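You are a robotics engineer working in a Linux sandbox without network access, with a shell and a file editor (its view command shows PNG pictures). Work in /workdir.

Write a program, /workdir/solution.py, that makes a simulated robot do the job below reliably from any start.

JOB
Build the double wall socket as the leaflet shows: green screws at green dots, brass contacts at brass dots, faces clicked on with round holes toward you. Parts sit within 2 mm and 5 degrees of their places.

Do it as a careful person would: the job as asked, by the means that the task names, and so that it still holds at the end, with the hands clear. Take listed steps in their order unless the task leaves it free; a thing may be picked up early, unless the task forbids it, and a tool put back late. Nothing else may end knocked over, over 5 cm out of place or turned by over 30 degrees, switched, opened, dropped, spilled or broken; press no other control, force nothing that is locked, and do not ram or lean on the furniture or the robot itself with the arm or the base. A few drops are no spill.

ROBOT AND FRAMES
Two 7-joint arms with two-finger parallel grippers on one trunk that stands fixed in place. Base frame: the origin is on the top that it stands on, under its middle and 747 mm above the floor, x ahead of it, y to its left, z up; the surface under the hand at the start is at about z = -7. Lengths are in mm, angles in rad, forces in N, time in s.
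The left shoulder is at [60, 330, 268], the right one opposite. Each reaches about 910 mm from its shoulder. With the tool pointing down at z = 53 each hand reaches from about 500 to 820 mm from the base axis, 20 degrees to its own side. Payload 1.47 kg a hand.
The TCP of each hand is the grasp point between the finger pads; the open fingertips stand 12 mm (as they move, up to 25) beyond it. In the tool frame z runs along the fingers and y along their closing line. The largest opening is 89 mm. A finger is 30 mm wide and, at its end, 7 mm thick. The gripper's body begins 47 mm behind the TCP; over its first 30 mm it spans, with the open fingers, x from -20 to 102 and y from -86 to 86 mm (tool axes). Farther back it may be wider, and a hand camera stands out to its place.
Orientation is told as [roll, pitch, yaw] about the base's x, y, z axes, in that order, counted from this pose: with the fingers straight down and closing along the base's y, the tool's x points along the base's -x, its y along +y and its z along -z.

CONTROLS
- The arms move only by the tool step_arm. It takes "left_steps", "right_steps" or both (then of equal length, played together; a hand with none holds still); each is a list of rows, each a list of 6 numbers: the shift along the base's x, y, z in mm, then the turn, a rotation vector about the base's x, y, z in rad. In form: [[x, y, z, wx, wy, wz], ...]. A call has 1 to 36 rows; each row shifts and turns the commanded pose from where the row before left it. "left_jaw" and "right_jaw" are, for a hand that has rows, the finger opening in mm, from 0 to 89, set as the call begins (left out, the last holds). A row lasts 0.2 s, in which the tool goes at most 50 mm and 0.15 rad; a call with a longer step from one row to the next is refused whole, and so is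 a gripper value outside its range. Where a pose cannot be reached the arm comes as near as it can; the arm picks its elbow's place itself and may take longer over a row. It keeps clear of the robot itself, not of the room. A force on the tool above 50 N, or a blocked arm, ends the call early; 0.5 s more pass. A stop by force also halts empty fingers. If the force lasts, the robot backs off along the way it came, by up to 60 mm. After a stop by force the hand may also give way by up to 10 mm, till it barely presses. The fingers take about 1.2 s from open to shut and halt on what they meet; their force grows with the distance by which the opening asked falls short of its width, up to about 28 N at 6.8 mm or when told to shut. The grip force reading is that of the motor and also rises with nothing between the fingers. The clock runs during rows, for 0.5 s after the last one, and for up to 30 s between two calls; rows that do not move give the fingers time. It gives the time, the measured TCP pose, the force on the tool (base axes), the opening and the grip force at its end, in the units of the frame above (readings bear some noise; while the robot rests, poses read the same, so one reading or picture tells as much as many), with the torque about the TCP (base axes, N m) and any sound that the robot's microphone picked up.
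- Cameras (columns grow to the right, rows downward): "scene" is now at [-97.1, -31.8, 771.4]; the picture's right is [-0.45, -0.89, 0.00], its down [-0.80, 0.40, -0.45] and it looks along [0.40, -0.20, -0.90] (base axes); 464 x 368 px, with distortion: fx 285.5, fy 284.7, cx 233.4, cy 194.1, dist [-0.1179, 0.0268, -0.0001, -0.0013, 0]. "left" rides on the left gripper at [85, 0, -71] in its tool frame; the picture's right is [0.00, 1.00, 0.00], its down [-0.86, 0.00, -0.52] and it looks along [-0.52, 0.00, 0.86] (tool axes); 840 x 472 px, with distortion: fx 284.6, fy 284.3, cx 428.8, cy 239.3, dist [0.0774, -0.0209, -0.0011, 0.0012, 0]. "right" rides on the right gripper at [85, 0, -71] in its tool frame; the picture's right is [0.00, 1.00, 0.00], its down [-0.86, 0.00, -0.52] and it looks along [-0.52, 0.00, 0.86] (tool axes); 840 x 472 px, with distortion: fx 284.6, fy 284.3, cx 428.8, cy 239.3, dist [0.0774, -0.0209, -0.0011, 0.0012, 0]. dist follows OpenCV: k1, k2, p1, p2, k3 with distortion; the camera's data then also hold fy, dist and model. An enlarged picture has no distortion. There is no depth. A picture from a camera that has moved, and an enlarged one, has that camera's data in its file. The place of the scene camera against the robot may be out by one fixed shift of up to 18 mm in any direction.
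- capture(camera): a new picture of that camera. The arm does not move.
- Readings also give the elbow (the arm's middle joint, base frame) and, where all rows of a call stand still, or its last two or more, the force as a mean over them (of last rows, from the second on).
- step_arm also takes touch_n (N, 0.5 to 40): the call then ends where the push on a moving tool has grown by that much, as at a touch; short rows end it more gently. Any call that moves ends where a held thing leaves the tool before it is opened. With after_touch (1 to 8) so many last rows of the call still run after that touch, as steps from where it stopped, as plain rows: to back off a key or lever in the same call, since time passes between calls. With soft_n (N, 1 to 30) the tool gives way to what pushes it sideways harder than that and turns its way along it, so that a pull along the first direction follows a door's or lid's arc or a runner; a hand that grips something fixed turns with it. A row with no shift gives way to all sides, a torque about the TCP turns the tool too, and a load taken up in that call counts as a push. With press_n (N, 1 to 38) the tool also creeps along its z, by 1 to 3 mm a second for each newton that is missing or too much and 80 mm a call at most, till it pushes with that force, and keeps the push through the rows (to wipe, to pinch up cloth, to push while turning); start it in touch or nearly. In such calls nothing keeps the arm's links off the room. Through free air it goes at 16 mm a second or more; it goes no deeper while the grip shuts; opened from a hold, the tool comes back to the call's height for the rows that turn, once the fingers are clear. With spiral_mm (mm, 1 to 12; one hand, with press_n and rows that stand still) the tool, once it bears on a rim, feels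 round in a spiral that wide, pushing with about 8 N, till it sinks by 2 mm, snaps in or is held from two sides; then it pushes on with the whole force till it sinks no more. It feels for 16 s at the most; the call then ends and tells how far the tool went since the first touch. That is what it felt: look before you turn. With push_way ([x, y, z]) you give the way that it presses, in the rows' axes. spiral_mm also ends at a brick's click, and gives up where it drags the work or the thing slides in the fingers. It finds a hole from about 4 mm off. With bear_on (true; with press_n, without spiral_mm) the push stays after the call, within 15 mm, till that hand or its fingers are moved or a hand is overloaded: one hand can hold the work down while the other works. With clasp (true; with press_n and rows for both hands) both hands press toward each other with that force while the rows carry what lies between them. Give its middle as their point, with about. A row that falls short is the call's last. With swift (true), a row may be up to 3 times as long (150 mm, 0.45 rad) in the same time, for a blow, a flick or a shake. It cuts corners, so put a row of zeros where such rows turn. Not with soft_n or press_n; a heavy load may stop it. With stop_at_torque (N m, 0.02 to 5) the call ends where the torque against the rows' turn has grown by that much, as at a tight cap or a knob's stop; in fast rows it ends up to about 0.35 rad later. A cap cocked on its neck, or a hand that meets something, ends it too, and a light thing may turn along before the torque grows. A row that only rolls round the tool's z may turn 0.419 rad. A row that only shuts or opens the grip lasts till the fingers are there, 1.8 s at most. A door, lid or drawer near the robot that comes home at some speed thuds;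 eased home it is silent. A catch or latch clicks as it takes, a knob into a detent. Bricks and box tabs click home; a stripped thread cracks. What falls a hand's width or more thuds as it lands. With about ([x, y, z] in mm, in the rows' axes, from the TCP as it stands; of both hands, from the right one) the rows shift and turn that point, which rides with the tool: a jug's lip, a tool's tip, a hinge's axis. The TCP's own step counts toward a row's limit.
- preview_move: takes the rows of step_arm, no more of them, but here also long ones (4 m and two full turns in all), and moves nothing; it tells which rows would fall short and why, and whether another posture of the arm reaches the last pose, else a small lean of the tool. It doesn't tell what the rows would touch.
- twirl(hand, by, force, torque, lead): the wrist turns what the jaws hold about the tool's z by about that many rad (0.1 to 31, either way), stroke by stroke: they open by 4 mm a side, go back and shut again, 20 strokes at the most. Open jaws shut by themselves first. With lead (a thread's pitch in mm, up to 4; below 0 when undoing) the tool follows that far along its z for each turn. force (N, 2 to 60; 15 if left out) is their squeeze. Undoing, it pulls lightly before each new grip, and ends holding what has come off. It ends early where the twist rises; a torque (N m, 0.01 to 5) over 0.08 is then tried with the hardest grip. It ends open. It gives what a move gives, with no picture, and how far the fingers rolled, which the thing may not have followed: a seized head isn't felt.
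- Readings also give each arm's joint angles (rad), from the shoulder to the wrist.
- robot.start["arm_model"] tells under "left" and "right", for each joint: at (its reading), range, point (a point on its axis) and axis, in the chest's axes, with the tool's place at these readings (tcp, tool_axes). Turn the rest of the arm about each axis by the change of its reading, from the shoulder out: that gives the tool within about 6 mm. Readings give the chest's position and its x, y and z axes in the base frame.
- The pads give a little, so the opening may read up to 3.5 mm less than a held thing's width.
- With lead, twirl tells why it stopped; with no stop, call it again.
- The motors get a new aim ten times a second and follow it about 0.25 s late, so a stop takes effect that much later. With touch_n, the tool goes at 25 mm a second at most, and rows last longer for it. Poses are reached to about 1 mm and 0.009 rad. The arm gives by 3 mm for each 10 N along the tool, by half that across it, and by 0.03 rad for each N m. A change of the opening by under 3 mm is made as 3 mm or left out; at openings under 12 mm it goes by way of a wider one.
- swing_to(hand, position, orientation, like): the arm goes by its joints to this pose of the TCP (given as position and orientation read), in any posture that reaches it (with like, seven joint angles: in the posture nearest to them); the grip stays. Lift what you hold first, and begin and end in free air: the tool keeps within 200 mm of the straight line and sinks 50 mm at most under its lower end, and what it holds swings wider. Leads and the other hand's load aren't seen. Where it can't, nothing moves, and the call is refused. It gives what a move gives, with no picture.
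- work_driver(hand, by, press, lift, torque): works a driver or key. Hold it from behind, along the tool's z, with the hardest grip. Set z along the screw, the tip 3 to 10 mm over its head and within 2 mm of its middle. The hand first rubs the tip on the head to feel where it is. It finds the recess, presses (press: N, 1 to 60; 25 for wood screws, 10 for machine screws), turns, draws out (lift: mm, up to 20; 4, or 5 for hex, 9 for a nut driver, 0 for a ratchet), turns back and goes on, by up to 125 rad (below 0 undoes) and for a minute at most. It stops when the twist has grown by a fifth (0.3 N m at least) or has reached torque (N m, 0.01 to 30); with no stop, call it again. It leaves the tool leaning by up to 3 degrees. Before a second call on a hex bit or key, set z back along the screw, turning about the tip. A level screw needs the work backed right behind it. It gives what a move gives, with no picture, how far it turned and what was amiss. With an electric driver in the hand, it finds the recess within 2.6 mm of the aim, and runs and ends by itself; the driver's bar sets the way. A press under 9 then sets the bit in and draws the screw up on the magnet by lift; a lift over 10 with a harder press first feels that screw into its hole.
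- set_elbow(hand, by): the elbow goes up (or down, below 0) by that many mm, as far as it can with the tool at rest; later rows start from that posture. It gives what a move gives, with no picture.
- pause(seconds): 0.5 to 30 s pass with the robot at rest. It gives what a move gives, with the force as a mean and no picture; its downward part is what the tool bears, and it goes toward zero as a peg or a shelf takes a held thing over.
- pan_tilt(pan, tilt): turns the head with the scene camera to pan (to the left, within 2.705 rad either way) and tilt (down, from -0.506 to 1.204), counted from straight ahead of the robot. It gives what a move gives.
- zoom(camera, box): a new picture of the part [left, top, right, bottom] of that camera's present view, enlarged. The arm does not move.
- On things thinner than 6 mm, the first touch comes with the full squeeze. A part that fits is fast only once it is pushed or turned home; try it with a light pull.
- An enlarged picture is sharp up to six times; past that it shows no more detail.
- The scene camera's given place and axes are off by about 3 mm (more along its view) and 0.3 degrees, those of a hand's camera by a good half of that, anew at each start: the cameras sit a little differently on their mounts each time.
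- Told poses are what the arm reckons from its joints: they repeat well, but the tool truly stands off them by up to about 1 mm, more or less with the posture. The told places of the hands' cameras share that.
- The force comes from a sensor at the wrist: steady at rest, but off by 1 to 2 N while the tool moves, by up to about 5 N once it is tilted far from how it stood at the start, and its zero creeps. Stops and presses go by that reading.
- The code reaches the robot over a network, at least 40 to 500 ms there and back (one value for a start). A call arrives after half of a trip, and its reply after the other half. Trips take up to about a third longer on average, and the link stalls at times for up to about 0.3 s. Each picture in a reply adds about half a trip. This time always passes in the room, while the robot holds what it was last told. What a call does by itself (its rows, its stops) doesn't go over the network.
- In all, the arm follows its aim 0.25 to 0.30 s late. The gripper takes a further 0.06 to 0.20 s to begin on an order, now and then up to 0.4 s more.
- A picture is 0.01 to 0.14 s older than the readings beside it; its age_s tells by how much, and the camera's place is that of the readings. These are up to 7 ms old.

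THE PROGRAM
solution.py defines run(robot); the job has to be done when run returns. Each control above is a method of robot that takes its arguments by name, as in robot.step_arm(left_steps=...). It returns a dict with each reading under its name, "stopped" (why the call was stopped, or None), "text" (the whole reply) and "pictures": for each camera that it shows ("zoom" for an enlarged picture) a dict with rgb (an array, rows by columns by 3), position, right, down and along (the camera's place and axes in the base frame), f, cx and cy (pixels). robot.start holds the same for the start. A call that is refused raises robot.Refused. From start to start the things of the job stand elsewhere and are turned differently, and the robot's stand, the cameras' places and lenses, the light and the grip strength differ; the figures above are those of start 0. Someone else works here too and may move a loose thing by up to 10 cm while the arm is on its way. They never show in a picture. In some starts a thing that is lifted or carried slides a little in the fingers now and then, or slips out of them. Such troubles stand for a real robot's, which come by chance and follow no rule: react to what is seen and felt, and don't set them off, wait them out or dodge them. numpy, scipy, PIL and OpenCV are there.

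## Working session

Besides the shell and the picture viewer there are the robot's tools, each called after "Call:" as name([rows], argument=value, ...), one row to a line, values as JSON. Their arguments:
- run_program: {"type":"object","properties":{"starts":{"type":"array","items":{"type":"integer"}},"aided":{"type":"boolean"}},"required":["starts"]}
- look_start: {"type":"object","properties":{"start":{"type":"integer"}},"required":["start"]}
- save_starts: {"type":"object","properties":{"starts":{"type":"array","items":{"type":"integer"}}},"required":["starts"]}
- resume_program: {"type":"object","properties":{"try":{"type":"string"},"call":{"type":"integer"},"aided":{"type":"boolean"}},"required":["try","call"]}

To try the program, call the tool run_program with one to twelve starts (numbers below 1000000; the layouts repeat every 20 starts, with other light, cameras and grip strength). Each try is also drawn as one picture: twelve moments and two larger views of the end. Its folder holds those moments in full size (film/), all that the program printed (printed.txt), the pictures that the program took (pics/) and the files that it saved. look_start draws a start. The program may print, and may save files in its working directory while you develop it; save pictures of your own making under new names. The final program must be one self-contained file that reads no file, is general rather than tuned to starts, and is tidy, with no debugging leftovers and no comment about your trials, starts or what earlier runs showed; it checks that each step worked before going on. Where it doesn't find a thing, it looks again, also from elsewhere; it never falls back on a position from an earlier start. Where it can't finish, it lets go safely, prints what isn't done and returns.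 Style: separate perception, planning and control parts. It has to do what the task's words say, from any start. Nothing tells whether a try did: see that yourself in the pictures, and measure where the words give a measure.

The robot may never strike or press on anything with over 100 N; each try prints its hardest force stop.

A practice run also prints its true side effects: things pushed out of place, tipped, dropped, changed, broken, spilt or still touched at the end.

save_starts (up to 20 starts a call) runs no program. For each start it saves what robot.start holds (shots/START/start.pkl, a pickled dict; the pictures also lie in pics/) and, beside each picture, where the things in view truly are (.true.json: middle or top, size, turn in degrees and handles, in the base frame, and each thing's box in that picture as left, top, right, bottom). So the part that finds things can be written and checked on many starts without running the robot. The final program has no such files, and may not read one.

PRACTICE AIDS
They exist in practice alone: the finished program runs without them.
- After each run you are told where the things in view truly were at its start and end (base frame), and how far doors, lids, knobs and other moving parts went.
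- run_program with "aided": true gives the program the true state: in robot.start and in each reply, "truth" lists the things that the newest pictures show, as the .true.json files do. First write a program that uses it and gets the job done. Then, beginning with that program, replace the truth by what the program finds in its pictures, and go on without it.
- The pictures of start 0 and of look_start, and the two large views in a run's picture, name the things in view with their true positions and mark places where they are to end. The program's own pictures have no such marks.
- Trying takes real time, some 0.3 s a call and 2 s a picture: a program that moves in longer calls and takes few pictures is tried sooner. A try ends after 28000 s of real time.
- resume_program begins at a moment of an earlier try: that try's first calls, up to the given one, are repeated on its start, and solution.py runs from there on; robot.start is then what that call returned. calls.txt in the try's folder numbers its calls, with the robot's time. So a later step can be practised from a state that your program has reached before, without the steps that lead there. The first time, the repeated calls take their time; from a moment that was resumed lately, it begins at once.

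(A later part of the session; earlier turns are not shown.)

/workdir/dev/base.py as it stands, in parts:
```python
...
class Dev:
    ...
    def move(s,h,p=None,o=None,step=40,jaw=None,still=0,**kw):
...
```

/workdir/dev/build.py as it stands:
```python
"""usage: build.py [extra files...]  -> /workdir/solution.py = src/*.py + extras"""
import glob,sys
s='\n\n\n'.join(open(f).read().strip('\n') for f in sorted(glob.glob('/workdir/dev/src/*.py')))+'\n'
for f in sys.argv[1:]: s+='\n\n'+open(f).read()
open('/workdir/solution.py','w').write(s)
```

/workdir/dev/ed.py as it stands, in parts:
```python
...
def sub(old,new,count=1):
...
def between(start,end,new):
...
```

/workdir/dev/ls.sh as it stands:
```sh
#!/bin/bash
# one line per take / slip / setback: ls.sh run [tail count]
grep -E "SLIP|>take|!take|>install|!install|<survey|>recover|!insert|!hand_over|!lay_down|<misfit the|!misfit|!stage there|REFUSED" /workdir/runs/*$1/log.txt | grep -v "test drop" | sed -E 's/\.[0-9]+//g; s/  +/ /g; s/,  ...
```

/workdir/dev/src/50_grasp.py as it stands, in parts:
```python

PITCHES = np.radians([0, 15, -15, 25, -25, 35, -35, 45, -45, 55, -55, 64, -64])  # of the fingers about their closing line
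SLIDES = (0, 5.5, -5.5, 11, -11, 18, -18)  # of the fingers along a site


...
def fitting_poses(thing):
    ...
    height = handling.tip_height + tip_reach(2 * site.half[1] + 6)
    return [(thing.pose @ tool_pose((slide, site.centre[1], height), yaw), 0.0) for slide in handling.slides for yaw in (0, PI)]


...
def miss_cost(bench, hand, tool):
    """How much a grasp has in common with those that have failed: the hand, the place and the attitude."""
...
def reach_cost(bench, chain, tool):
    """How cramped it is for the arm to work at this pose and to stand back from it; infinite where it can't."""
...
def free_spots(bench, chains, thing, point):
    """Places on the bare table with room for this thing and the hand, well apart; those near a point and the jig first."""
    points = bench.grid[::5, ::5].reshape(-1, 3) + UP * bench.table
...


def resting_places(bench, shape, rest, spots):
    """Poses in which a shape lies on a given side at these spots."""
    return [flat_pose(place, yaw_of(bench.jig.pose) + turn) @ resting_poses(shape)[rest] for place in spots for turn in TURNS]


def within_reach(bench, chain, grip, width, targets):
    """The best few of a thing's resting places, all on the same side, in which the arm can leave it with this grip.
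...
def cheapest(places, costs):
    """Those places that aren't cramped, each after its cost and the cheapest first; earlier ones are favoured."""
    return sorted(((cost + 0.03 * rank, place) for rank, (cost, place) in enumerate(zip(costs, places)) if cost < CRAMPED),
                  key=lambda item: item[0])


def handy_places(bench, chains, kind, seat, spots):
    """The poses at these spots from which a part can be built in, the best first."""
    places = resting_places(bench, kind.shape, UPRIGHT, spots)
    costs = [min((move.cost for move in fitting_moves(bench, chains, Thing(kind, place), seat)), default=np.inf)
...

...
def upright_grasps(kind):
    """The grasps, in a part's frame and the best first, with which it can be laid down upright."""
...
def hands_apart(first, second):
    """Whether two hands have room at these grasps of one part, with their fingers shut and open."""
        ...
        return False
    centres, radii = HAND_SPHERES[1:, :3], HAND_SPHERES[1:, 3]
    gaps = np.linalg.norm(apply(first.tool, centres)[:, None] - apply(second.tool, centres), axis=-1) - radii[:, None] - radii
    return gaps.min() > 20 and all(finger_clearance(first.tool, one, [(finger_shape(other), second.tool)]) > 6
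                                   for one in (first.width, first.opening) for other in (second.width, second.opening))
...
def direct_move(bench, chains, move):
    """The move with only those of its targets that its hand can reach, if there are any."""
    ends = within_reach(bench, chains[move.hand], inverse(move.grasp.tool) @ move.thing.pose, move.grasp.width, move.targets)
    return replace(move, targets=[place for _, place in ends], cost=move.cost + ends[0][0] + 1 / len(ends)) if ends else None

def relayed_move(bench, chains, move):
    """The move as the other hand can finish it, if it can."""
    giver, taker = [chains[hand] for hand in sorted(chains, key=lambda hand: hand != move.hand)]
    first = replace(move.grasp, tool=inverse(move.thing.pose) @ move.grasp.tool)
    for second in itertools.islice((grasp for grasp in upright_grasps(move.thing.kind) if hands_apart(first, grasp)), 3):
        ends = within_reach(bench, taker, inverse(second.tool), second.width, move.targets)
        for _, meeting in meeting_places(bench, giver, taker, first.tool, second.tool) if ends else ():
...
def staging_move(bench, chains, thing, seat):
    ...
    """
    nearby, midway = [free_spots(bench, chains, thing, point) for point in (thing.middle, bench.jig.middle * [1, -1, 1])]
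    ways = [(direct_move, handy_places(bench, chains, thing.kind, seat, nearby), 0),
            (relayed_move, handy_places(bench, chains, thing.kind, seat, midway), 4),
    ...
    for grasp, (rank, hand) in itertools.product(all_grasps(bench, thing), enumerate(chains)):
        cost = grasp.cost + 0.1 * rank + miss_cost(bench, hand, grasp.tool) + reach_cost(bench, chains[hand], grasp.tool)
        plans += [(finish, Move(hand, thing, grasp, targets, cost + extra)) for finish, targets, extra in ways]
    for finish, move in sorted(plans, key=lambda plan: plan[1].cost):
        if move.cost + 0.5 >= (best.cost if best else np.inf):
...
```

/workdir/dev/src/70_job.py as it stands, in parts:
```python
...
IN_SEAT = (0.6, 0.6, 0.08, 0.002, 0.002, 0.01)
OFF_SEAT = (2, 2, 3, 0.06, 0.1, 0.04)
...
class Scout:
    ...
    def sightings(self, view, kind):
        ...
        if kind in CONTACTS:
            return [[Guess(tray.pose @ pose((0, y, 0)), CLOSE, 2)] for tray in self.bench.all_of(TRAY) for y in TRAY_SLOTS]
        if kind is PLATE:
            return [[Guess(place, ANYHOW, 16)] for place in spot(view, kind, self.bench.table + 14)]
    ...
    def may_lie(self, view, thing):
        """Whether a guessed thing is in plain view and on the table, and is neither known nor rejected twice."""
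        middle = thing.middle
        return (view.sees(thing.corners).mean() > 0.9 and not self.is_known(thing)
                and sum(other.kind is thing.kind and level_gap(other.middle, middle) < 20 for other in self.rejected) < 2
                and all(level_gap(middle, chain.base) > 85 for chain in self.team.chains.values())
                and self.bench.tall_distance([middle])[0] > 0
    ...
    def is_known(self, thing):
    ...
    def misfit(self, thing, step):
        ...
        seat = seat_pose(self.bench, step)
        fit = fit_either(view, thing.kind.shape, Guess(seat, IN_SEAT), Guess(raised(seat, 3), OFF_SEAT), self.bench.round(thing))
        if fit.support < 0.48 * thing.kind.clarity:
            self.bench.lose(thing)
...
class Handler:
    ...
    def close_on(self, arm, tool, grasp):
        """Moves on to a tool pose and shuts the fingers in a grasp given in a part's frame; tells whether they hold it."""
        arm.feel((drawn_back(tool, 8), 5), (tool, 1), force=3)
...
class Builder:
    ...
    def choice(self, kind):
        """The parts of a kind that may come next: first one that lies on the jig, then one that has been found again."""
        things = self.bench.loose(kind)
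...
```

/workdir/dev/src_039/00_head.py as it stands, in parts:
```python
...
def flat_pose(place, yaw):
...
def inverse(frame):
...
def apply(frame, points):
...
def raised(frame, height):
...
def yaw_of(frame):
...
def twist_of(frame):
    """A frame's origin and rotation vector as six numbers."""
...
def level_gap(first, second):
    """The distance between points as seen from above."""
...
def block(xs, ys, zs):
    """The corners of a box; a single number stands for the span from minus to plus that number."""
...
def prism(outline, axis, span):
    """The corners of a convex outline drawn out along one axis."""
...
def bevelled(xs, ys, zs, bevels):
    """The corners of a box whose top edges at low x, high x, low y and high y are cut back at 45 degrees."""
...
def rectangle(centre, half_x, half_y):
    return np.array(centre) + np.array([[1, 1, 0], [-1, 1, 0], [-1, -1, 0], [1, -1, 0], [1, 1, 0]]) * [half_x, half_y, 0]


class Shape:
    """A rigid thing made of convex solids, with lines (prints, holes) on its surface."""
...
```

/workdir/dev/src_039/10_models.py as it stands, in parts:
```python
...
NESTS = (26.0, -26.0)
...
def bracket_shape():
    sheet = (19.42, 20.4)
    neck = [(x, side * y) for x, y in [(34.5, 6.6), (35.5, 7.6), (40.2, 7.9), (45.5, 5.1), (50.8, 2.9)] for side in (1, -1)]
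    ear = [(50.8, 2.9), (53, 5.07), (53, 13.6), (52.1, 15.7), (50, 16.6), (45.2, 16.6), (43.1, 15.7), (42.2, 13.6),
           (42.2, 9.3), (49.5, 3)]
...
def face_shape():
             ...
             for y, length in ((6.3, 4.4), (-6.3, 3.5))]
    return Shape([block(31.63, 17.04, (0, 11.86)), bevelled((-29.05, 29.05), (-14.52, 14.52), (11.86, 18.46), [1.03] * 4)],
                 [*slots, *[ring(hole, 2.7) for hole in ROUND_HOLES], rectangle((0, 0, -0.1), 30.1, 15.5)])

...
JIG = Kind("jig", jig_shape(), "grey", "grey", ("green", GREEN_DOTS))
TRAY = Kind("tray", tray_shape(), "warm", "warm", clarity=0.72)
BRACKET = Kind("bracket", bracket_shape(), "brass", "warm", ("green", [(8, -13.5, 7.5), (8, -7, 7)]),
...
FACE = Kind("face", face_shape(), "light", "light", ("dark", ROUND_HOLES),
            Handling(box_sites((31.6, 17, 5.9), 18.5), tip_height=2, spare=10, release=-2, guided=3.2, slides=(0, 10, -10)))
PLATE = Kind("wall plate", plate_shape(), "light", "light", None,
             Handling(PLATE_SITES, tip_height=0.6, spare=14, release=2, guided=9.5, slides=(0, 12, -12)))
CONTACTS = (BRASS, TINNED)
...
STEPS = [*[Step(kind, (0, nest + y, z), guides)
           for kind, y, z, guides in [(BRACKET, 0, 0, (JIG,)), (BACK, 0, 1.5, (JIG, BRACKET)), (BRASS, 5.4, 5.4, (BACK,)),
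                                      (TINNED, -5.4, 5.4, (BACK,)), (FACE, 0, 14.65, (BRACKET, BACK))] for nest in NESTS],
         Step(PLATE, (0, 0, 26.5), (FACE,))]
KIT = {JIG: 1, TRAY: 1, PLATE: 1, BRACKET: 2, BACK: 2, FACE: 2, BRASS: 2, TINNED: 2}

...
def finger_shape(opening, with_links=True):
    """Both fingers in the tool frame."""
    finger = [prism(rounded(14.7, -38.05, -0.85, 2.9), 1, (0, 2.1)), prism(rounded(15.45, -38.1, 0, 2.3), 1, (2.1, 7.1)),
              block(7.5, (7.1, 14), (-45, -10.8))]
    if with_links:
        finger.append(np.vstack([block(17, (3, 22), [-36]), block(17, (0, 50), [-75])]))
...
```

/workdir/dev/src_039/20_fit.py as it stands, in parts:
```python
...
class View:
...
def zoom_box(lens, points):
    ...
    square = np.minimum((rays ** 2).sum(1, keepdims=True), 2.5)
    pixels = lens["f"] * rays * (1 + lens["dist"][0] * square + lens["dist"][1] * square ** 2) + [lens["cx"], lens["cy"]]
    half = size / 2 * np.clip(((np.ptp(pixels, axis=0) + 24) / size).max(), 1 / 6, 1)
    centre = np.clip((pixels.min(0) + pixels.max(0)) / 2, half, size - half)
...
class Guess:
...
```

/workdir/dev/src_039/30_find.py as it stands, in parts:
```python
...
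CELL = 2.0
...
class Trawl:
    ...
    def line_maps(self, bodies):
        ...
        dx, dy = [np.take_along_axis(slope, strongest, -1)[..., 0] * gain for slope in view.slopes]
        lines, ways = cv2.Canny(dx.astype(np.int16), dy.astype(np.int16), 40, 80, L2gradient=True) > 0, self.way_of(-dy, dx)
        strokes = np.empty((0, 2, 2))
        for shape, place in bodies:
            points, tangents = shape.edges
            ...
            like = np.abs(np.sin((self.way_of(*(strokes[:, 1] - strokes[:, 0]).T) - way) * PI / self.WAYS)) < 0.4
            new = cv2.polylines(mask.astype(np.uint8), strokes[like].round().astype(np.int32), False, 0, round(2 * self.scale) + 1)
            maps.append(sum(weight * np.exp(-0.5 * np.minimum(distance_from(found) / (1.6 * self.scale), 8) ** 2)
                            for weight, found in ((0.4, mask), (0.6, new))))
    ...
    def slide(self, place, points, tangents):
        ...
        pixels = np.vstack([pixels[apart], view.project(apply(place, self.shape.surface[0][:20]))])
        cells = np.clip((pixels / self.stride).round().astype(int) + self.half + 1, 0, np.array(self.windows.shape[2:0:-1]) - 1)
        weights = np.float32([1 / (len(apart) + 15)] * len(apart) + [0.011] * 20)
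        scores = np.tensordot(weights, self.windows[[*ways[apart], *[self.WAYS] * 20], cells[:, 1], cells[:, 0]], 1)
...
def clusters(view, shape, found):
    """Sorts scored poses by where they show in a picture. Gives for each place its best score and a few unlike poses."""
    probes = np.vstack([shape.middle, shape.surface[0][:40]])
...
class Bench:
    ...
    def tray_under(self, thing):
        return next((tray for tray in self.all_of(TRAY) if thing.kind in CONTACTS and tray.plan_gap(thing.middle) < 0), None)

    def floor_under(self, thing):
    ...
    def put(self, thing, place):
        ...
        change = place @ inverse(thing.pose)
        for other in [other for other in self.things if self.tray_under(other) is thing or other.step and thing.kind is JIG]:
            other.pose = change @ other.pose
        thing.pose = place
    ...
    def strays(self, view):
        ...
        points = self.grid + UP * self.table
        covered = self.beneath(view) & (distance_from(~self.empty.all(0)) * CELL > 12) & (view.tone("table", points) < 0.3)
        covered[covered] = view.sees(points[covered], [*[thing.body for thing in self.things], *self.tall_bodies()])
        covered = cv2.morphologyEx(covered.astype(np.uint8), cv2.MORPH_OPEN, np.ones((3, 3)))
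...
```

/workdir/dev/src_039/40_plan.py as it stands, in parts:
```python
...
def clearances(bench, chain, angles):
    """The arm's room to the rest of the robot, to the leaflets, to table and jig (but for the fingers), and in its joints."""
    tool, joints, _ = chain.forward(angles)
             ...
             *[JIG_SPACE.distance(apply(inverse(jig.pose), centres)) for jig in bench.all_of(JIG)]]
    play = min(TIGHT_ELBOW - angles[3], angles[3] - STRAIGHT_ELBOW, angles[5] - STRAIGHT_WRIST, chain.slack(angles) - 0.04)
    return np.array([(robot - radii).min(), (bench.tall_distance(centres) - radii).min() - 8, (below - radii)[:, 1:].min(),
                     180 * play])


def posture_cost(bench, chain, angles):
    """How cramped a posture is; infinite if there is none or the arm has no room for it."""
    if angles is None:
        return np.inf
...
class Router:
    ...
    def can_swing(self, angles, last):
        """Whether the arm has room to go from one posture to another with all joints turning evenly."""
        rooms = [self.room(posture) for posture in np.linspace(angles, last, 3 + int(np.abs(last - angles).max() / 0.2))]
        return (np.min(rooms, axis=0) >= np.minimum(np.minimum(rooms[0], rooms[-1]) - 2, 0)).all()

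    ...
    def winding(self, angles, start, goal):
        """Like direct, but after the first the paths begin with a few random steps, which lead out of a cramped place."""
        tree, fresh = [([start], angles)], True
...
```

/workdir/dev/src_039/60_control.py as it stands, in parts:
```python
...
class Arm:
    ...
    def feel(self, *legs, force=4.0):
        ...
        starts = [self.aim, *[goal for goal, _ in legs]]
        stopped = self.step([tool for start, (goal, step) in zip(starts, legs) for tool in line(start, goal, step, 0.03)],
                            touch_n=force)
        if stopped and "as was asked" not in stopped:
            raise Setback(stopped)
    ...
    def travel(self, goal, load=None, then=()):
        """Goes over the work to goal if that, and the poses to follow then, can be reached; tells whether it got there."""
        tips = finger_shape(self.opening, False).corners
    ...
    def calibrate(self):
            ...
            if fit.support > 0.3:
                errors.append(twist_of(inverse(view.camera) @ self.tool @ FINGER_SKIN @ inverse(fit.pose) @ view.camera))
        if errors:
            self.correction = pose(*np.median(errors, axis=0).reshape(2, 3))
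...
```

```bash
cd /workdir/dev; export OMP_NUM_THREADS=1 OPENBLAS_NUM_THREADS=1; cat > e.py <<'E'
from ed import *
sub('''    return np.array(centre) + np.array([[1, 1, 0], [-1, 1, 0], [-1, -1, 0], [1, -1, 0], [1, 1, 0]]) * [half_x, half_y, 0]
''','''    return np.array(centre) + [(x * half_x, y * half_y, 0) for x, y in ((1, 1), (-1, 1), (-1, -1), (1, -1), (1, 1))]
''')
sub('''(45.5, 5.1), (50.8, 2.9)] for side in (1, -1)]''','''(45.5, 5.1), (50.8, 2.9)]
            for side in (1, -1)]''')
sub('''    return Shape([block(31.63, 17.04, (0, 11.86)), bevelled((-29.05, 29.05), (-14.52, 14.52), (11.86, 18.46), [1.03] * 4)],
''','''    boss = bevelled((-29.05, 29.05), (-14.52, 14.52), (11.86, 18.46), [1.03] * 4)
    return Shape([block(31.63, 17.04, (0, 11.86)), boss],
''')
sub('''guided=3.2, slides=(0, 10, -10)))''','''guided=3.2,
                     slides=(0, 10, -10)))''')
sub('''(JIG, BRACKET)), (BRASS, 5.4, 5.4, (BACK,)),
                                      (TINNED, -5.4, 5.4, (BACK,)), (FACE, 0, 14.65, (BRACKET, BACK))] for nest in NESTS],
''','''(JIG, BRACKET)),
                                      (BRASS, 5.4, 5.4, (BACK,)), (TINNED, -5.4, 5.4, (BACK,)),
                                      (FACE, 0, 14.65, (BRACKET, BACK))] for nest in NESTS],
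''')
sub('''(0, 2.1)), prism(rounded(15.45, -38.1, 0, 2.3), 1, (2.1, 7.1)),
''','''(0, 2.1)),
              prism(rounded(15.45, -38.1, 0, 2.3), 1, (2.1, 7.1)),
''')
sub('''    pixels = lens["f"] * rays * (1 + lens["dist"][0] * square + lens["dist"][1] * square ** 2) + [lens["cx"], lens["cy"]]
''','''    stretch = 1 + lens["dist"][0] * square + lens["dist"][1] * square ** 2
    pixels = lens["f"] * rays * stretch + [lens["cx"], lens["cy"]]
''')
sub('''        lines, ways = cv2.Canny(dx.astype(np.int16), dy.astype(np.int16), 40, 80, L2gradient=True) > 0, self.way_of(-dy, dx)
        strokes = np.empty((0, 2, 2))
''','''        lines = cv2.Canny(dx.astype(np.int16), dy.astype(np.int16), 40, 80, L2gradient=True) > 0
        ways, strokes = self.way_of(-dy, dx), np.empty((0, 2, 2))
''')
sub('''.astype(np.int32), False, 0, round(2 * self.scale) + 1)''','''.astype(np.int32), False, 0,
                                round(2 * self.scale) + 1)''')
sub('''        cells = np.clip((pixels / self.stride).round().astype(int) + self.half + 1, 0, np.array(self.windows.shape[2:0:-1]) - 1)
''','''        last = np.array(self.windows.shape[2:0:-1]) - 1
        cells = np.clip((pixels / self.stride).round().astype(int) + self.half + 1, 0, last)
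''')
sub('''"""Sorts scored poses by where they show in a picture. Gives for each place its best score and a few unlike poses."""''',
'''"""Groups scored poses by where they show in a picture: for each place its best score and a few unlike poses."""''')
sub('''        return next((tray for tray in self.all_of(TRAY) if thing.kind in CONTACTS and tray.plan_gap(thing.middle) < 0), None)
''','''        trays = self.all_of(TRAY) if thing.kind in CONTACTS else ()
        return next((tray for tray in trays if tray.plan_gap(thing.middle) < 0), None)
''')
sub('''        for other in [other for other in self.things if self.tray_under(other) is thing or other.step and thing.kind is JIG]:
''','''        in_tray = [other for other in self.things if self.tray_under(other) is thing]
        for other in self.built_in() if thing.kind is JIG else in_tray:
''')
sub('''        covered = self.beneath(view) & (distance_from(~self.empty.all(0)) * CELL > 12) & (view.tone("table", points) < 0.3)
''','''        was_bare = distance_from(~self.empty.all(0)) * CELL > 12
        covered = self.beneath(view) & was_bare & (view.tone("table", points) < 0.3)
''')
sub('''"""The arm's room to the rest of the robot, to the leaflets, to table and jig (but for the fingers), and in its joints."""''',
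'''"""The arm's room to the robot, to the leaflets, to table and jig (but for the fingers), and in its joints."""''')
between('''    play = min(TIGHT_ELBOW''','''

def posture_cost''','''    play = min(TIGHT_ELBOW - angles[3], angles[3] - STRAIGHT_ELBOW, angles[5] - STRAIGHT_WRIST,
               chain.slack(angles) - 0.04)
    return np.array([(robot - radii).min(), (bench.tall_distance(centres) - radii).min() - 8,
                     (below - radii)[:, 1:].min(), 180 * play])
''')
sub('''        rooms = [self.room(posture) for posture in np.linspace(angles, last, 3 + int(np.abs(last - angles).max() / 0.2))]
''','''        count = 3 + int(np.abs(last - angles).max() / 0.2)
        rooms = [self.room(posture) for posture in np.linspace(angles, last, count)]
''')
sub('''"""Like direct, but after the first the paths begin with a few random steps, which lead out of a cramped place."""''',
'''"""Like direct, but later paths begin with a few random steps, which lead out of a cramped place."""''')
sub('''PITCHES = np.radians([0, 15, -15, 25, -25, 35, -35, 45, -45, 55, -55, 64, -64])  # of the fingers about their closing line
SLIDES = (0, 5.5, -5.5, 11, -11, 18, -18)  # of the fingers along a site
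''','''# How the fingers may be pitched about their closing line, and slid along a site.
PITCHES = np.radians([0, 15, -15, 25, -25, 35, -35, 45, -45, 55, -55, 64, -64])
SLIDES = (0, 5.5, -5.5, 11, -11, 18, -18)
''')
sub('''height), yaw), 0.0) for slide in handling.slides''','''height), yaw), 0.0)
            for slide in handling.slides''')
sub('''"""Places on the bare table with room for this thing and the hand, well apart; those near a point and the jig first."""''',
'''"""Places on the bare table with room for this thing and the hand; those near a point and the jig come first."""''')
sub('''    return [flat_pose(place, yaw_of(bench.jig.pose) + turn) @ resting_poses(shape)[rest] for place in spots for turn in TURNS]
''','''    return [flat_pose(place, yaw_of(bench.jig.pose) + turn) @ resting_poses(shape)[rest]
            for place in spots for turn in TURNS]
''')
between('''    return sorted(((cost + 0.03''','''

def handy_places''','''    ranked = [(cost + 0.03 * rank, place) for rank, (cost, place) in enumerate(zip(costs, places)) if cost < CRAMPED]
    return sorted(ranked, key=lambda item: item[0])
''')
between('''    centres, radii = HAND_SPHERES[1:, :3]''','''    return gaps.min() > 20''','''    centres, radii = [apply(grasp.tool, HAND_SPHERES[1:, :3]) for grasp in (first, second)], HAND_SPHERES[1:, 3]
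    gaps = np.linalg.norm(centres[0][:, None] - centres[1], axis=-1) - radii[:, None] - radii
''')
between('''    ends = within_reach(bench, chains[move.hand], inverse''','''

def relayed_move''','''    grip = inverse(move.grasp.tool) @ move.thing.pose
    ends = within_reach(bench, chains[move.hand], grip, move.grasp.width, move.targets)
    if not ends:
        return None
    return replace(move, targets=[place for _, place in ends], cost=move.cost + ends[0][0] + 1 / len(ends))
''')
sub('''    for second in itertools.islice((grasp for grasp in upright_grasps(move.thing.kind) if hands_apart(first, grasp)), 3):
''','''    seconds = (grasp for grasp in upright_grasps(move.thing.kind) if hands_apart(first, grasp))
    for second in itertools.islice(seconds, 3):
''')
sub('''    nearby, midway = [free_spots(bench, chains, thing, point) for point in (thing.middle, bench.jig.middle * [1, -1, 1])]
''','''    nearby = free_spots(bench, chains, thing, thing.middle)
    midway = free_spots(bench, chains, thing, bench.jig.middle * [1, -1, 1])
''')
sub('''        cost = grasp.cost + 0.1 * rank + miss_cost(bench, hand, grasp.tool) + reach_cost(bench, chains[hand], grasp.tool)
''','''        cost = grasp.cost + 0.1 * rank + miss_cost(bench, hand, grasp.tool)
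        cost += reach_cost(bench, chains[hand], grasp.tool)
''')
sub('''        stopped = self.step([tool for start, (goal, step) in zip(starts, legs) for tool in line(start, goal, step, 0.03)],
                            touch_n=force)
''','''        path = [tool for start, (goal, step) in zip(starts, legs) for tool in line(start, goal, step, 0.03)]
        stopped = self.step(path, touch_n=force)
''')
sub('''"""Goes over the work to goal if that, and the poses to follow then, can be reached; tells whether it got there."""''',
'''"""Goes over the work to goal if that, and the poses to follow then, can be reached; tells whether it did."""''')
sub('''                errors.append(twist_of(inverse(view.camera) @ self.tool @ FINGER_SKIN @ inverse(fit.pose) @ view.camera))
''','''                error = self.tool @ FINGER_SKIN @ inverse(fit.pose)
                errors.append(twist_of(inverse(view.camera) @ error @ view.camera))
''')
sub('''CLOSE, 2)] for tray in self.bench.all_of(TRAY) for y''','''CLOSE, 2)]
                    for tray in self.bench.all_of(TRAY) for y''')
sub('''        middle = thing.middle
        return (view.sees(thing.corners).mean() > 0.9 and not self.is_known(thing)
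                and sum(other.kind is thing.kind and level_gap(other.middle, middle) < 20 for other in self.rejected) < 2
''','''        middle = thing.middle
        rejections = sum(other.kind is thing.kind and level_gap(other.middle, middle) < 20 for other in self.rejected)
        return (view.sees(thing.corners).mean() > 0.9 and not self.is_known(thing) and rejections < 2
''')
sub('''        fit = fit_either(view, thing.kind.shape, Guess(seat, IN_SEAT), Guess(raised(seat, 3), OFF_SEAT), self.bench.round(thing))
''','''        guesses = Guess(seat, IN_SEAT), Guess(raised(seat, 3), OFF_SEAT)
        fit = fit_either(view, thing.kind.shape, *guesses, self.bench.round(thing))
''')
sub('''"""Moves on to a tool pose and shuts the fingers in a grasp given in a part's frame; tells whether they hold it."""''',
'''"""Moves on to a tool pose and takes a part by a grasp given in the part's frame; tells whether it is held."""''')
sub('''"""The parts of a kind that may come next: first one that lies on the jig, then one that has been found again."""''',
'''"""The parts of a kind that may come next: first one that lies on the jig, then one that was found again."""''')
E
python3 e.py; python3 build.py; python3 lint.py; python3 t.py | cut -c1-100
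```

```text
once: ['run']
unused note_surroundings {'empty'}
2252 lines; >120: 0 max 120
128 9s [ 321.  252.   17. -180.    0.  173.] ('right', array([321., 252.,  24.,  -0.,  -0.,  83.]), 
129 9s [ 230.  131.   11.  180.    0. -125.] ('right', array([230., 131.,  15.,  -0.,   0., 145.]), 
130 9s [501. 490.  12. 180.  -0. 175.] ('left', array([501., 490.,  16.,   0.,   0.,  85.]), 66.8, n
131 11s [ 289.  364.   11. -180.   -0.    3.] ('left', array([ 291.,  364.,   25.,   -0.,  -15., -17
135 9s [368. 384.  16. 180.  -0. 124.] ('left', array([ 368.,  384.,   21.,   -0.,   -0., -146.]), 6
```

```bash
cd /workdir/dev; for s in 128 129 131 132 133 135; do echo "== $s"; W=110 ./ls.sh 040_start$s | grep -E "!|<misfit|REFUSED|<survey" | tail -n +2 | cut -d' ' -f2,5- | cut -c1-90; done; python3 build.py x_log.py x_slip.py; cp -r src src_041
```

```text
== 128
677 !insert stopped in row 7 (left hand): the held thing left the tool; 
== 129
199 !take the right hand finds no way to a bracket
234 !take stopped in row 4 (left hand): the held thing left the tool; 
468 !take stopped in row 4 (left hand): the held thing left the tool; 
621 !take a brass is no longer where it was
828 !insert stopped in row 7 (left hand): the held thing left the tool; 
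== 131
114 !take the fingers have missed a bracket
131 !take the right hand finds no way to a bracket
145 !take the right hand finds no way to a bracket
250 !take the right hand finds no way to a bracket
476 !take the right hand finds no way to a face
752 <survey None table -6 missing ['wall plate'] 
== 132
143 !take the fingers have missed a back
360 !insert stopped in row 13 (right hand): the held thing left the tool; 
477 !take a face is no longer where it was
543 !take a face is no longer where it was
692 !take a face is no longer where it was
== 133
156 !take the fingers have missed a back
358 !take the right hand finds no way to a tinned
478 !take a tinned is no longer where it was
508 !take the fingers have missed a tinned
621 !take a tinned lies otherwise than planned for
== 135
704 !take a tinned is no longer where it was
745 !take a tinned is no longer where it was
814 !take a tinned is no longer where it was
834 !take a tinned lies otherwise than planned for
```

Call:
run_program(starts=[120,121,122,123,124,125,126,127], aided=true)

```text
start 120: the program ran to its end; ended at 2341 s after 1101 calls; force stops 0; side effects: none; picture: runs/041_start120/film.png
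truly, at the start (base frame, mm): socket bracket middle [331.0, -28.0, 1.0], turned -36.0 degrees; socket back middle [435.0, 137.0, -1.0], turned -6.0 degrees; brass contact middle [217.0, -330.0, 6.0], turned -10.0 degrees; tinned contact middle [206.0, -389.0, 6.0], turned -10.0 degrees; socket bracket middle [264.0, 107.0, 1.0], turned -176.0 degrees; socket back middle [112.0, -144.0, -1.0], turned 61.0 degrees; brass contact middle [211.0, -359.0, 6.0], turned -10.0 degrees; tinned contact middle [200.0, -418.0, 6.0], turned -10.0 degrees; wall plate middle [201.0, -551.0, 13.0], turned 47.0 degrees; socket face middle [158.0, -493.0, 0.0], turned 157.0 degrees; socket face middle [447.0, 12.0, 0.0], turned 109.0 degrees; zinc bracket middle [143.0, -639.0, 1.0], turned -79.0 degrees; zinc bracket middle [222.0, -627.0, 1.0], turned 87.0 degrees; leaflet middle [588.0, -275.0, 123.0], turned -101.0 degrees; bare zinc bracket middle [305.0, -819.0, 1.0], turned -7.0 degrees; zinc bracket middle [329.0, -742.0, 1.0], turned 178.0 degrees
truly, at the end (base frame, mm): socket bracket middle [279.0, -157.0, 13.0], turned -11.0 degrees; socket back middle [280.0, -157.0, 12.0], turned -10.0 degrees; socket bracket middle [270.0, -208.0, 13.0], turned -11.0 degrees; socket back middle [270.0, -208.0, 12.0], turned -11.0 degrees; wall plate middle [274.0, -183.0, 32.0], turned -101.0 degrees; socket face middle [270.0, -208.0, 27.0], turned -11.0 degrees; socket face middle [280.0, -157.0, 27.0], turned -10.0 degrees; zinc bracket middle [143.0, -639.0, 1.0], turned -79.0 degrees; zinc bracket middle [222.0, -627.0, 1.0], turned 87.0 degrees; zinc bracket middle [329.0, -742.0, 1.0], turned 178.0 degrees; bare zinc bracket middle [305.0, -819.0, 1.0], turned -7.0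 degrees; zinc bracket middle [340.0, -602.0, 1.0], turned 19.0 degrees
The double wall socket is built.
calls 1101 views 333 real 2816 cpu 581

start 121: the program ran to its end; ended at 1548 s after 754 calls; force stops 0; side effects: none; picture: runs/041_start121/film.png
truly, at the start (base frame, mm): socket bracket middle [154.0, 151.0, 6.0], turned 34.0 degrees; socket back middle [422.0, -50.0, 4.0], turned 25.0 degrees; tinned contact middle [203.0, -181.0, 11.0], turned -4.0 degrees; socket bracket middle [219.0, 255.0, 6.0], turned 178.0 degrees; socket back middle [459.0, 371.0, 4.0], turned -78.0 degrees; brass contact middle [206.0, -151.0, 11.0], turned -4.0 degrees; tinned contact middle [201.0, -211.0, 11.0], turned -4.0 degrees; wall plate middle [307.0, -186.0, 16.0], turned -85.0 degrees; socket face middle [70.0, -225.0, 5.0], turned 151.0 degrees; socket face middle [440.0, 180.0, 5.0], turned 57.0 degrees; leaflet middle [589.0, 15.0, 128.0], turned -95.0 degrees; zinc bracket middle [365.0, -429.0, 6.0], turned 10.0 degrees
truly, at the end (base frame, mm): socket back middle [248.0, 5.0, 17.0], turned -4.0 degrees; socket bracket middle [248.0, 5.0, 18.0], turned -5.0 degrees; socket back middle [252.0, 57.0, 17.0], turned -4.0 degrees; wall plate middle [249.0, 31.0, 37.0], turned -94.0 degrees; socket face middle [248.0, 5.0, 31.0], turned -4.0 degrees; socket face middle [252.0, 57.0, 31.0], turned -4.0 degrees; zinc bracket middle [336.0, -678.0, 6.0], turned -10.0 degrees; zinc bracket middle [323.0, -852.0, 6.0], turned 170.0 degrees; bare zinc bracket middle [347.0, -598.0, 6.0], turned -1.0 degrees
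The double wall socket is built.
calls 754 views 177 real 1691 cpu 250

start 122: the program ran to its end; ended at 2522 s after 1101 calls; force stops 0; side effects: none; picture: runs/041_start122/film.png
truly, at the start (base frame, mm): socket bracket middle [194.0, 91.0, 1.0], turned -29.0 degrees; socket back middle [429.0, -163.0, -1.0], turned 173.0 degrees; brass contact middle [242.0, -185.0, 6.0], turned -11.0 degrees; tinned contact middle [231.0, -244.0, 6.0], turned -11.0 degrees; socket bracket middle [385.0, 123.0, 1.0], turned 159.0 degrees; socket back middle [430.0, -30.0, -1.0], turned 74.0 degrees; brass contact middle [236.0, -214.0, 6.0], turned -11.0 degrees; tinned contact middle [225.0, -273.0, 6.0], turned -11.0 degrees; wall plate middle [144.0, -171.0, -6.0], turned 74.0 degrees; socket face middle [186.0, -365.0, 0.0], turned -32.0 degrees; socket face middle [172.0, 5.0, 0.0], turned 51.0 degrees; leaflet middle [588.0, -214.0, 123.0], turned -102.0 degrees; zinc bracket middle [361.0, -509.0, 1.0], turned 3.0 degrees; zinc bracket middle [241.0, -501.0, 1.0], turned 71.0 degrees; zinc bracket middle [349.0, -599.0, 1.0], turned 177.0 degrees
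truly, at the end (base frame, mm): socket bracket middle [307.0, -13.0, 13.0], turned -11.0 degrees; socket back middle [306.0, -12.0, 12.0], turned -11.0 degrees; brass contact middle [307.0, -7.0, 17.0], turned -11.0 degrees; tinned contact middle [231.0, -244.0, 6.0], turned -11.0 degrees; socket bracket middle [297.0, -64.0, 13.0], turned -11.0 degrees; socket back middle [296.0, -64.0, 12.0], turned -11.0 degrees; brass contact middle [292.0, -35.0, 12.0], turned -12.0 degrees; tinned contact middle [225.0, -273.0, 6.0], turned -11.0 degrees; wall plate middle [289.0, 279.0, -6.0], turned -101.0 degrees; socket face middle [186.0, -365.0, 0.0], turned -32.0 degrees; socket face middle [172.0, 5.0, 0.0], turned 51.0 degrees; zinc bracket middle [303.0, -753.0, 1.0], turned -17.0 degrees; bare zinc bracket middle [323.0, -675.0, 1.0], turned -8.0 degrees; zinc bracket middle [161.0, -490.0, 1.0], turned -95.0 degrees; zinc bracket middle [241.0, -501.0, 1.0], turned 71.0 degrees; zinc bracket middle [349.0, -599.0, 1.0], turned 177.0 degrees
Stopped: a brass contact could not be built in. Not built in: brass contact, tinned contact, tinned contact, face, face, wall plate.
calls 1101 views 589 real 3191 cpu 942

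start 123: the program ran to its end; ended at 1394 s after 709 calls; force stops 0; side effects: none; picture: runs/041_start123/film.png
truly, at the start (base frame, mm): socket bracket middle [275.0, 214.0, 8.0], turned 23.0 degrees; socket back middle [208.0, 402.0, 6.0], turned -105.0 degrees; brass contact middle [299.0, -109.0, 13.0], turned 12.0 degrees; tinned contact middle [311.0, -168.0, 13.0], turned 12.0 degrees; socket bracket middle [239.0, 324.0, 8.0], turned -168.0 degrees; socket back middle [161.0, 117.0, 6.0], turned -73.0 degrees; brass contact middle [305.0, -139.0, 13.0], turned 12.0 degrees; tinned contact middle [317.0, -198.0, 13.0], turned 12.0 degrees; wall plate middle [229.0, -414.0, 21.0], turned 49.0 degrees; socket face middle [141.0, -402.0, 7.0], turned -156.0 degrees; socket face middle [367.0, 458.0, 7.0], turned 92.0 degrees; leaflet middle [522.0, 183.0, 130.0], turned -97.0 degrees; zinc bracket middle [534.0, -362.0, 8.0], turned 26.0 degrees; zinc bracket middle [294.0, -407.0, 8.0], turned 121.0 degrees
truly, at the end (base frame, mm): socket bracket middle [292.0, 74.0, 20.0], turned 11.0 degrees; socket back middle [302.0, 24.0, 19.0], turned 12.0 degrees; brass contact middle [291.0, 47.0, 18.0], turned 15.0 degrees; tinned contact middle [311.0, -168.0, 13.0], turned 12.0 degrees; socket bracket middle [303.0, 23.0, 20.0], turned 12.0 degrees; socket back middle [292.0, 74.0, 19.0], turned 11.0 degrees; brass contact middle [305.0, -139.0, 13.0], turned 12.0 degrees; tinned contact middle [317.0, -198.0, 13.0], turned 12.0 degrees; wall plate middle [381.0, -329.0, 1.0], turned 11.0 degrees; socket face middle [141.0, -402.0, 7.0], turned -156.0 degrees; socket face middle [367.0, 458.0, 7.0], turned 92.0 degrees
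Stopped: a brass contact could not be built in. Not built in: brass contact, brass contact, tinned contact, tinned contact, face, face, wall plate.
calls 709 views 337 real 2176 cpu 614

start 124: the program ran to its end; ended at 2007 s after 1058 calls; force stops 0; side effects: none; picture: runs/041_start124/film.png
truly, at the start (base frame, mm): socket bracket middle [467.0, 386.0, 7.0], turned -14.0 degrees; socket back middle [494.0, 260.0, 5.0], turned -87.0 degrees; brass contact middle [308.0, 145.0, 12.0], turned -14.0 degrees; tinned contact middle [293.0, 87.0, 12.0], turned -14.0 degrees; socket bracket middle [353.0, 449.0, 7.0], turned 143.0 degrees; socket back middle [606.0, 521.0, 5.0], turned 79.0 degrees; brass contact middle [301.0, 116.0, 12.0], turned -14.0 degrees; tinned contact middle [286.0, 58.0, 12.0], turned -14.0 degrees; wall plate middle [189.0, -48.0, 11.0], turned 125.0 degrees; socket face middle [252.0, -58.0, 6.0], turned 89.0 degrees; leaflet middle [667.0, 210.0, 129.0], turned -101.0 degrees; zinc bracket middle [410.0, -185.0, 7.0], turned 0.0 degrees; zinc bracket middle [290.0, -170.0, 7.0], turned 68.0 degrees; zinc bracket middle [211.0, -155.0, 7.0], turned -98.0 degrees; zinc bracket middle [392.0, -274.0, 7.0], turned 174.0 degrees
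truly, at the end (base frame, mm): socket bracket middle [369.0, 262.0, 19.0], turned -14.0 degrees; socket back middle [370.0, 262.0, 18.0], turned -14.0 degrees; brass contact middle [369.0, 257.0, 23.0], turned -14.0 degrees; tinned contact middle [293.0, 87.0, 12.0], turned -14.0 degrees; socket bracket middle [383.0, 312.0, 19.0], turned -14.0 degrees; socket back middle [383.0, 313.0, 18.0], turned -14.0 degrees; brass contact middle [385.0, 319.0, 23.0], turned -14.0 degrees; tinned contact middle [286.0, 58.0, 12.0], turned -14.0 degrees; wall plate middle [570.0, -150.0, 0.0], turned 76.0 degrees; socket face middle [252.0, -58.0, 6.0], turned 89.0 degrees; zinc bracket middle [133.0, -785.0, 7.0], turned -112.0 degrees; bare zinc bracket middle [260.0, -751.0, 7.0], turned 157.0 degrees; zinc bracket middle [285.0, -674.0, 7.0], turned -24.0 degrees; zinc bracket middle [295.0, -594.0, 7.0], turned 160.0 degrees
Stopped: a brass contact could not be built in. Not built in: brass contact, tinned contact, tinned contact, face, face, wall plate.
calls 1058 views 656 real 3123 cpu 1031

start 125: the program ran to its end; ended at 1997 s after 878 calls; force stops 0; side effects: none; picture: runs/041_start125/film.png
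truly, at the start (base frame, mm): socket bracket middle [199.0, 177.0, 0.0], turned 43.0 degrees; socket back middle [382.0, 123.0, -2.0], turned -11.0 degrees; brass contact middle [249.0, -113.0, 5.0], turned 4.0 degrees; tinned contact middle [253.0, -173.0, 5.0], turned 4.0 degrees; socket bracket middle [331.0, 313.0, 0.0], turned 149.0 degrees; socket back middle [455.0, -25.0, -2.0], turned -71.0 degrees; brass contact middle [251.0, -143.0, 5.0], turned 4.0 degrees; tinned contact middle [256.0, -203.0, 5.0], turned 4.0 degrees; wall plate middle [388.0, -286.0, 2.0], turned -129.0 degrees; socket face middle [210.0, -299.0, -1.0], turned -119.0 degrees; socket face middle [503.0, 368.0, -1.0], turned 10.0 degrees; leaflet middle [596.0, 67.0, 123.0], turned -86.0 degrees; zinc bracket middle [474.0, -374.0, 0.0], turned 11.0 degrees; zinc bracket middle [354.0, -383.0, 0.0], turned 79.0 degrees; zinc bracket middle [251.0, -429.0, 0.0], turned -80.0 degrees; zinc bracket middle [461.0, -484.0, 0.0], turned -168.0 degrees
truly, at the end (base frame, mm): socket back middle [267.0, 70.0, 12.0], turned 4.0 degrees; brass contact middle [270.0, 23.0, 17.0], turned 4.0 degrees; tinned contact middle [268.0, 64.0, 17.0], turned 4.0 degrees; socket bracket middle [267.0, 70.0, 12.0], turned 4.0 degrees; socket back middle [270.0, 18.0, 12.0], turned 4.0 degrees; brass contact middle [267.0, 75.0, 17.0], turned 4.0 degrees; tinned contact middle [270.0, 12.0, 17.0], turned 4.0 degrees; wall plate middle [268.0, 43.0, 31.0], turned -86.0 degrees; socket face middle [270.0, 18.0, 26.0], turned 4.0 degrees; socket face middle [267.0, 70.0, 26.0], turned 4.0 degrees
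Stopped: the face sits 0.5 mm aside, 2.4 mm high and 1.3 degrees askew. Not built in: face.
calls 878 views 264 real 2684 cpu 695

start 126: the program ran to its end; ended at 2041 s after 1015 calls; force stops 0; side effects: none; picture: runs/041_start126/film.png
truly, at the start (base frame, mm): socket bracket middle [209.0, 87.0, 3.0], turned 13.0 degrees; socket back middle [397.0, 279.0, 0.0], turned -27.0 degrees; brass contact middle [302.0, -248.0, 7.0], turned 3.0 degrees; tinned contact middle [305.0, -308.0, 7.0], turned 3.0 degrees; socket bracket middle [376.0, 77.0, 3.0], turned -162.0 degrees; socket back middle [400.0, 166.0, 0.0], turned -59.0 degrees; brass contact middle [304.0, -278.0, 7.0], turned 3.0 degrees; tinned contact middle [307.0, -338.0, 7.0], turned 3.0 degrees; wall plate middle [463.0, -216.0, 5.0], turned -144.0 degrees; socket face middle [317.0, -390.0, 2.0], turned 26.0 degrees; socket face middle [149.0, 231.0, 2.0], turned -133.0 degrees; zinc bracket middle [497.0, -534.0, 3.0], turned 17.0 degrees; zinc bracket middle [378.0, -555.0, 3.0], turned 85.0 degrees; leaflet middle [653.0, -69.0, 125.0], turned -86.0 degrees; zinc bracket middle [507.0, -623.0, 3.0], turned -169.0 degrees; zinc bracket middle [299.0, -564.0, 3.0], turned -81.0 degrees
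truly, at the end (base frame, mm): socket bracket middle [326.0, -118.0, 15.0], turned 3.0 degrees; socket back middle [326.0, -117.0, 14.0], turned 3.0 degrees; brass contact middle [325.0, -112.0, 19.0], turned 3.0 degrees; tinned contact middle [324.0, -71.0, 19.0], turned 3.0 degrees; socket bracket middle [323.0, -66.0, 15.0], turned 3.0 degrees; socket back middle [323.0, -66.0, 14.0], turned 3.0 degrees; brass contact middle [323.0, -61.0, 19.0], turned 3.0 degrees; tinned contact middle [326.0, -123.0, 19.0], turned 3.0 degrees; wall plate middle [324.0, -91.0, 34.0], turned -87.0 degrees; socket face middle [323.0, -66.0, 28.0], turned 3.0 degrees; socket face middle [326.0, -117.0, 28.0], turned 3.0 degrees; zinc bracket middle [299.0, -564.0, 3.0], turned -81.0 degrees
The double wall socket is built.
calls 1015 views 491 real 3156 cpu 939

start 127: the program ran to its end; ended at 176 s after 103 calls; force stops 0; side effects: none; picture: runs/041_start127/film.png
truly, at the start (base frame, mm): socket bracket middle [229.0, 111.0, 4.0], turned 25.0 degrees; socket back middle [445.0, -130.0, 2.0], turned 178.0 degrees; brass contact middle [264.0, -180.0, 9.0], turned -8.0 degrees; tinned contact middle [255.0, -239.0, 9.0], turned -8.0 degrees; socket bracket middle [220.0, 190.0, 4.0], turned 173.0 degrees; socket back middle [485.0, 177.0, 2.0], turned 135.0 degrees; brass contact middle [259.0, -210.0, 9.0], turned -8.0 degrees; tinned contact middle [251.0, -269.0, 9.0], turned -8.0 degrees; wall plate middle [275.0, -415.0, 13.0], turned -158.0 degrees; socket face middle [252.0, -336.0, 3.0], turned -20.0 degrees; socket face middle [457.0, -20.0, 3.0], turned -140.0 degrees; zinc bracket middle [344.0, -506.0, 4.0], turned -11.0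 degrees; zinc bracket middle [229.0, -468.0, 4.0], turned 57.0 degrees; zinc bracket middle [391.0, -588.0, 4.0], turned 180.0 degrees; leaflet middle [616.0, -102.0, 127.0], turned -100.0 degrees; bare zinc bracket middle [370.0, -665.0, 4.0], turned -5.0 degrees
truly, at the end (base frame, mm): socket bracket middle [229.0, 111.0, 4.0], turned 25.0 degrees; socket back middle [445.0, -130.0, 2.0], turned 178.0 degrees; brass contact middle [264.0, -180.0, 9.0], turned -8.0 degrees; tinned contact middle [255.0, -239.0, 9.0], turned -8.0 degrees; socket bracket middle [220.0, 190.0, 4.0], turned 173.0 degrees; socket back middle [485.0, 177.0, 2.0], turned 135.0 degrees; brass contact middle [259.0, -210.0, 9.0], turned -8.0 degrees; tinned contact middle [251.0, -269.0, 9.0], turned -8.0 degrees; wall plate middle [301.0, -230.0, 19.0], turned -98.0 degrees; socket face middle [252.0, -336.0, 3.0], turned -20.0 degrees; socket face middle [457.0, -20.0, 3.0], turned -140.0 degrees; zinc bracket middle [353.0, -744.0, 4.0], turned -14.0 degrees; bare zinc bracket middle [370.0, -665.0, 4.0], turned -5.0 degrees
Stopped: row 1 steps farther than a row can; nothing moved. Not built in: bracket, bracket, back, back, brass contact, brass contact, tinned contact, tinned contact, face, face, wall plate.
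calls 103 views 39 real 181 cpu 27
```

```bash
cd /workdir/dev; export OMP_NUM_THREADS=1 OPENBLAS_NUM_THREADS=1; for s in 122 123 124; do W=150 ./ls.sh 041_start$s | tac | sed '/SLIP/q' | tac | head -14; echo; done; tail -12 /workdir/runs/041_start127/log.txt | cut -c1-160; grep "<misfit.*face" /workdir/runs/041_*/log.txt | sed 's/.*start//; s/  */ /g' | cut -c1-140
```

```text
 445 1017 v119 SLIP
 447 1021 v119 >recover brass [297 -59. -9]
 462 1027 v130 !stage there is no way to take a brass
 463 1058 v130 >recover brass [297 -59. -9]
 508 1123 v167 !stage there is no way to take a brass
 509 1172 v167 >recover brass [297 -59. -9]
 562 1267 v211 !stage there is no way to take a brass
 563 1294 v211 >recover brass [297 -59. -9]
 608 1371 v248 !stage there is no way to take a brass
 609 1397 v248 >recover brass [297 -59. -9]
 652 1456 v285 >take right brass@[282,-28,30,-43,-71,33] tool[253,-19,54,-14,-24,-2] w4 o11 c2 ->[370,150,-9,0,0,-56]
 663 1534 v286 !take a brass is no longer where it was
 664 1536 v286 >recover brass [297 -59. -9]
 705 1607 v318 >take left brass@[190,-17,17,62,-43,-2] tool[188,-44,35,43,-18,33] w4 o16 c2 ->[280,100,-8,0,0,78]

 331 619 v77 SLIP
 333 622 v77 >recover brass [291 79. -2]
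 353 626 v94 >take left brass@[290,50,10,29,-0,14] tool[295,36,48,-35,29,175] w4 o8 c4 ->[260,240,-2,0,0,101]
 366 696 v95 !take the left hand's fingers don't get round a part
 368 699 v95 !stage there is no way to take a brass
 369 705 v95 >recover brass [291 79. -2]
 412 774 v130 >take left brass@[289,50,11,29,0,14] tool[289,35,49,-35,29,175] w4 o8 c5 ->[200,-120,-1,0,0,146]
 419 810 v131 !take the left hand's fingers don't get round a part
 421 813 v131 >take left brass@[289,49,11,28,0,14] tool[294,36,49,-33,30,176] w4 o8 c11 ->[200,-120,-1,0,0,146]
 427 825 v132 !take the left hand's fingers don't get round a part
 429 828 v132 >take left brass@[289,49,11,29,1,15] tool[294,35,49,-35,29,175] w4 o8 c17 ->[200,-120,-1,0,0,146]
 435 840 v133 !take the left hand's fingers don't get round a part
 437 843 v133 !stage there is no way to take a brass
 439 850 v133 >recover brass [291 79. -2]

 323 555 v129 SLIP
 325 558 v129 >recover brass [370 267 -2]
 387 648 v181 >take left brass@[372,256,26,-21,-0,-14] tool[375,268,58,21,0,165] w4 o16 c1 ->[370,267,14,0,-0,-14]
 396 702 v182 !take a brass is no longer where it was
 397 704 v182 >recover brass [370 267 -2]
 458 793 v233 >take right brass@[366,267,47,159,7,-16] tool[367,263,55,-7,0,-106] w48 o55 c4 RELAY4->[440,-120,-2,0,0,-14]
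 466 858 v234 !take a brass lies otherwise than planned for
 467 860 v234 >take right brass@[371,267,43,167,0,-14] tool[372,270,54,-0,-0,-104] w48 o60 c5 RELAY4->[440,-120,-2,0,0,-14]
 471 871 v235 !take a brass lies otherwise than planned for
 472 873 v235 >take left brass@[372,270,46,163,-8,-8] tool[363,275,57,16,0,168] w4 o16 c5 RELAY4->[440,-120,-2,0,0,-14]
 481 904 v236 !take a brass is no longer where it was
 482 906 v236 >recover brass [370 267 -2]
 542 988 v287 !stage there is no way to take a brass
 543 1022 v287 >recover brass [370 267 -2]

  93  158.7 v38      <feel None tool [279.8, -415.3, 35.5, 9.4, -5.9, 111.21] off [-0.15  0.5  -0.2 ] F [ 0.  -0.1 -0.3] o 35.7
  94  160.4 v38     <close_on True F [ 0.3  0.1 -0.1] o 21.5
  95  162.1 v38    >lay_down .
  95  162.1 v38     >travel [370.37, 289.95, 72.0, -180.0, 0.0, 171.61] (56, 3) .
  97  165.5 v38      STOP stopped in row 12 (right hand): the held thing left the tool; the commanded pose is now the measured one
  98  165.5 v38      REFUSED step_arm row 1 steps farther than a row can; nothing moved
  98  165.5 v38  >free_hand
 100  169.6 v38  >travel [120.1, -709.88, 370.0, -180.0, 0.0, -90.0]
 102  174.5 v38   >swing [120.1, -709.9, 370.0, 179.97, 0.01, -89.98] [-1.4 -0.3 -0.   1.9 -0.   1.5  0.2]
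 103  176.3 v38   <swing None tool [120.5, -709.7, 369.6, 0.0, 0.23, 90.13] off [0. 0. 0.] F [-0.1  0.1 -0.1] o 0.0
 103  176.3 v38  <travel True 
 103  176.3 v38  {'capture': 2.6610727310180664, 'step_arm': 61.297080755233765, 'preview_move': 4.859928369522095, 'swing_to': 8.78310751914978, 'zoom': 40.649
120/log.txt:1002 2130.8 v322 <misfit None face rel [0.77, -0.45, 0.0, 0.0, -0.02, -0.11]
120/log.txt:1060 2256.3 v327 <misfit None face rel [-0.24, 0.39, 0.01, -0.01, 0.0, -0.21]
120/log.txt:1094 2326.3 v331 <misfit None face rel [-0.1, -0.99, -0.0, 0.01, -0.03, -0.07]
120/log.txt:1095 2326.3 v332 <misfit None face rel [-0.71, -0.56, -0.0, 0.0, -0.03, -0.19]
121/log.txt: 385 705.1 v98 <misfit None face rel [-0.19, -0.17, 0.0, 0.0, -0.01, 0.76]
121/log.txt: 690 1430.8 v168 <misfit None face rel [0.01, 0.55, 0.01, -0.01, 0.02, -0.15]
121/log.txt: 748 1533.6 v175 <misfit None face rel [0.13, -0.45, 0.02, 0.0, -0.04, 0.78]
121/log.txt: 749 1533.6 v176 <misfit None face rel [0.58, -0.01, 0.02, 0.01, -0.03, 0.25]
125/log.txt: 573 1384.6 v206 <misfit None face rel [0.05, -0.62, 0.01, 0.0, 0.03, -0.04]
125/log.txt: 838 1921.6 v259 <misfit None face rel [-0.27, 0.12, 0.0, -0.0, -0.01, 0.53]
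125/log.txt: 872 1980.8 v263 <misfit the face sits 0.5 mm aside, 2.4 mm high and 1.3 degrees askew face rel [-0.52, -0.07, 2.36, 1.2, 0.55, 
126/log.txt: 923 1873.7 v477 <misfit None face rel [0.55, 0.13, 0.01, -0.0, -0.01, -0.03]
126/log.txt: 967 1959.0 v482 <misfit None face rel [0.07, 0.58, 0.01, -0.01, -0.02, 0.21]
126/log.txt:1010 2025.9 v489 <misfit None face rel [-0.09, 0.46, 0.02, -0.01, -0.05, -0.19]
126/log.txt:1011 2025.9 v490 <misfit None face rel [-0.66, 1.27, 1.11, 1.2, -0.37, 0.46]
```

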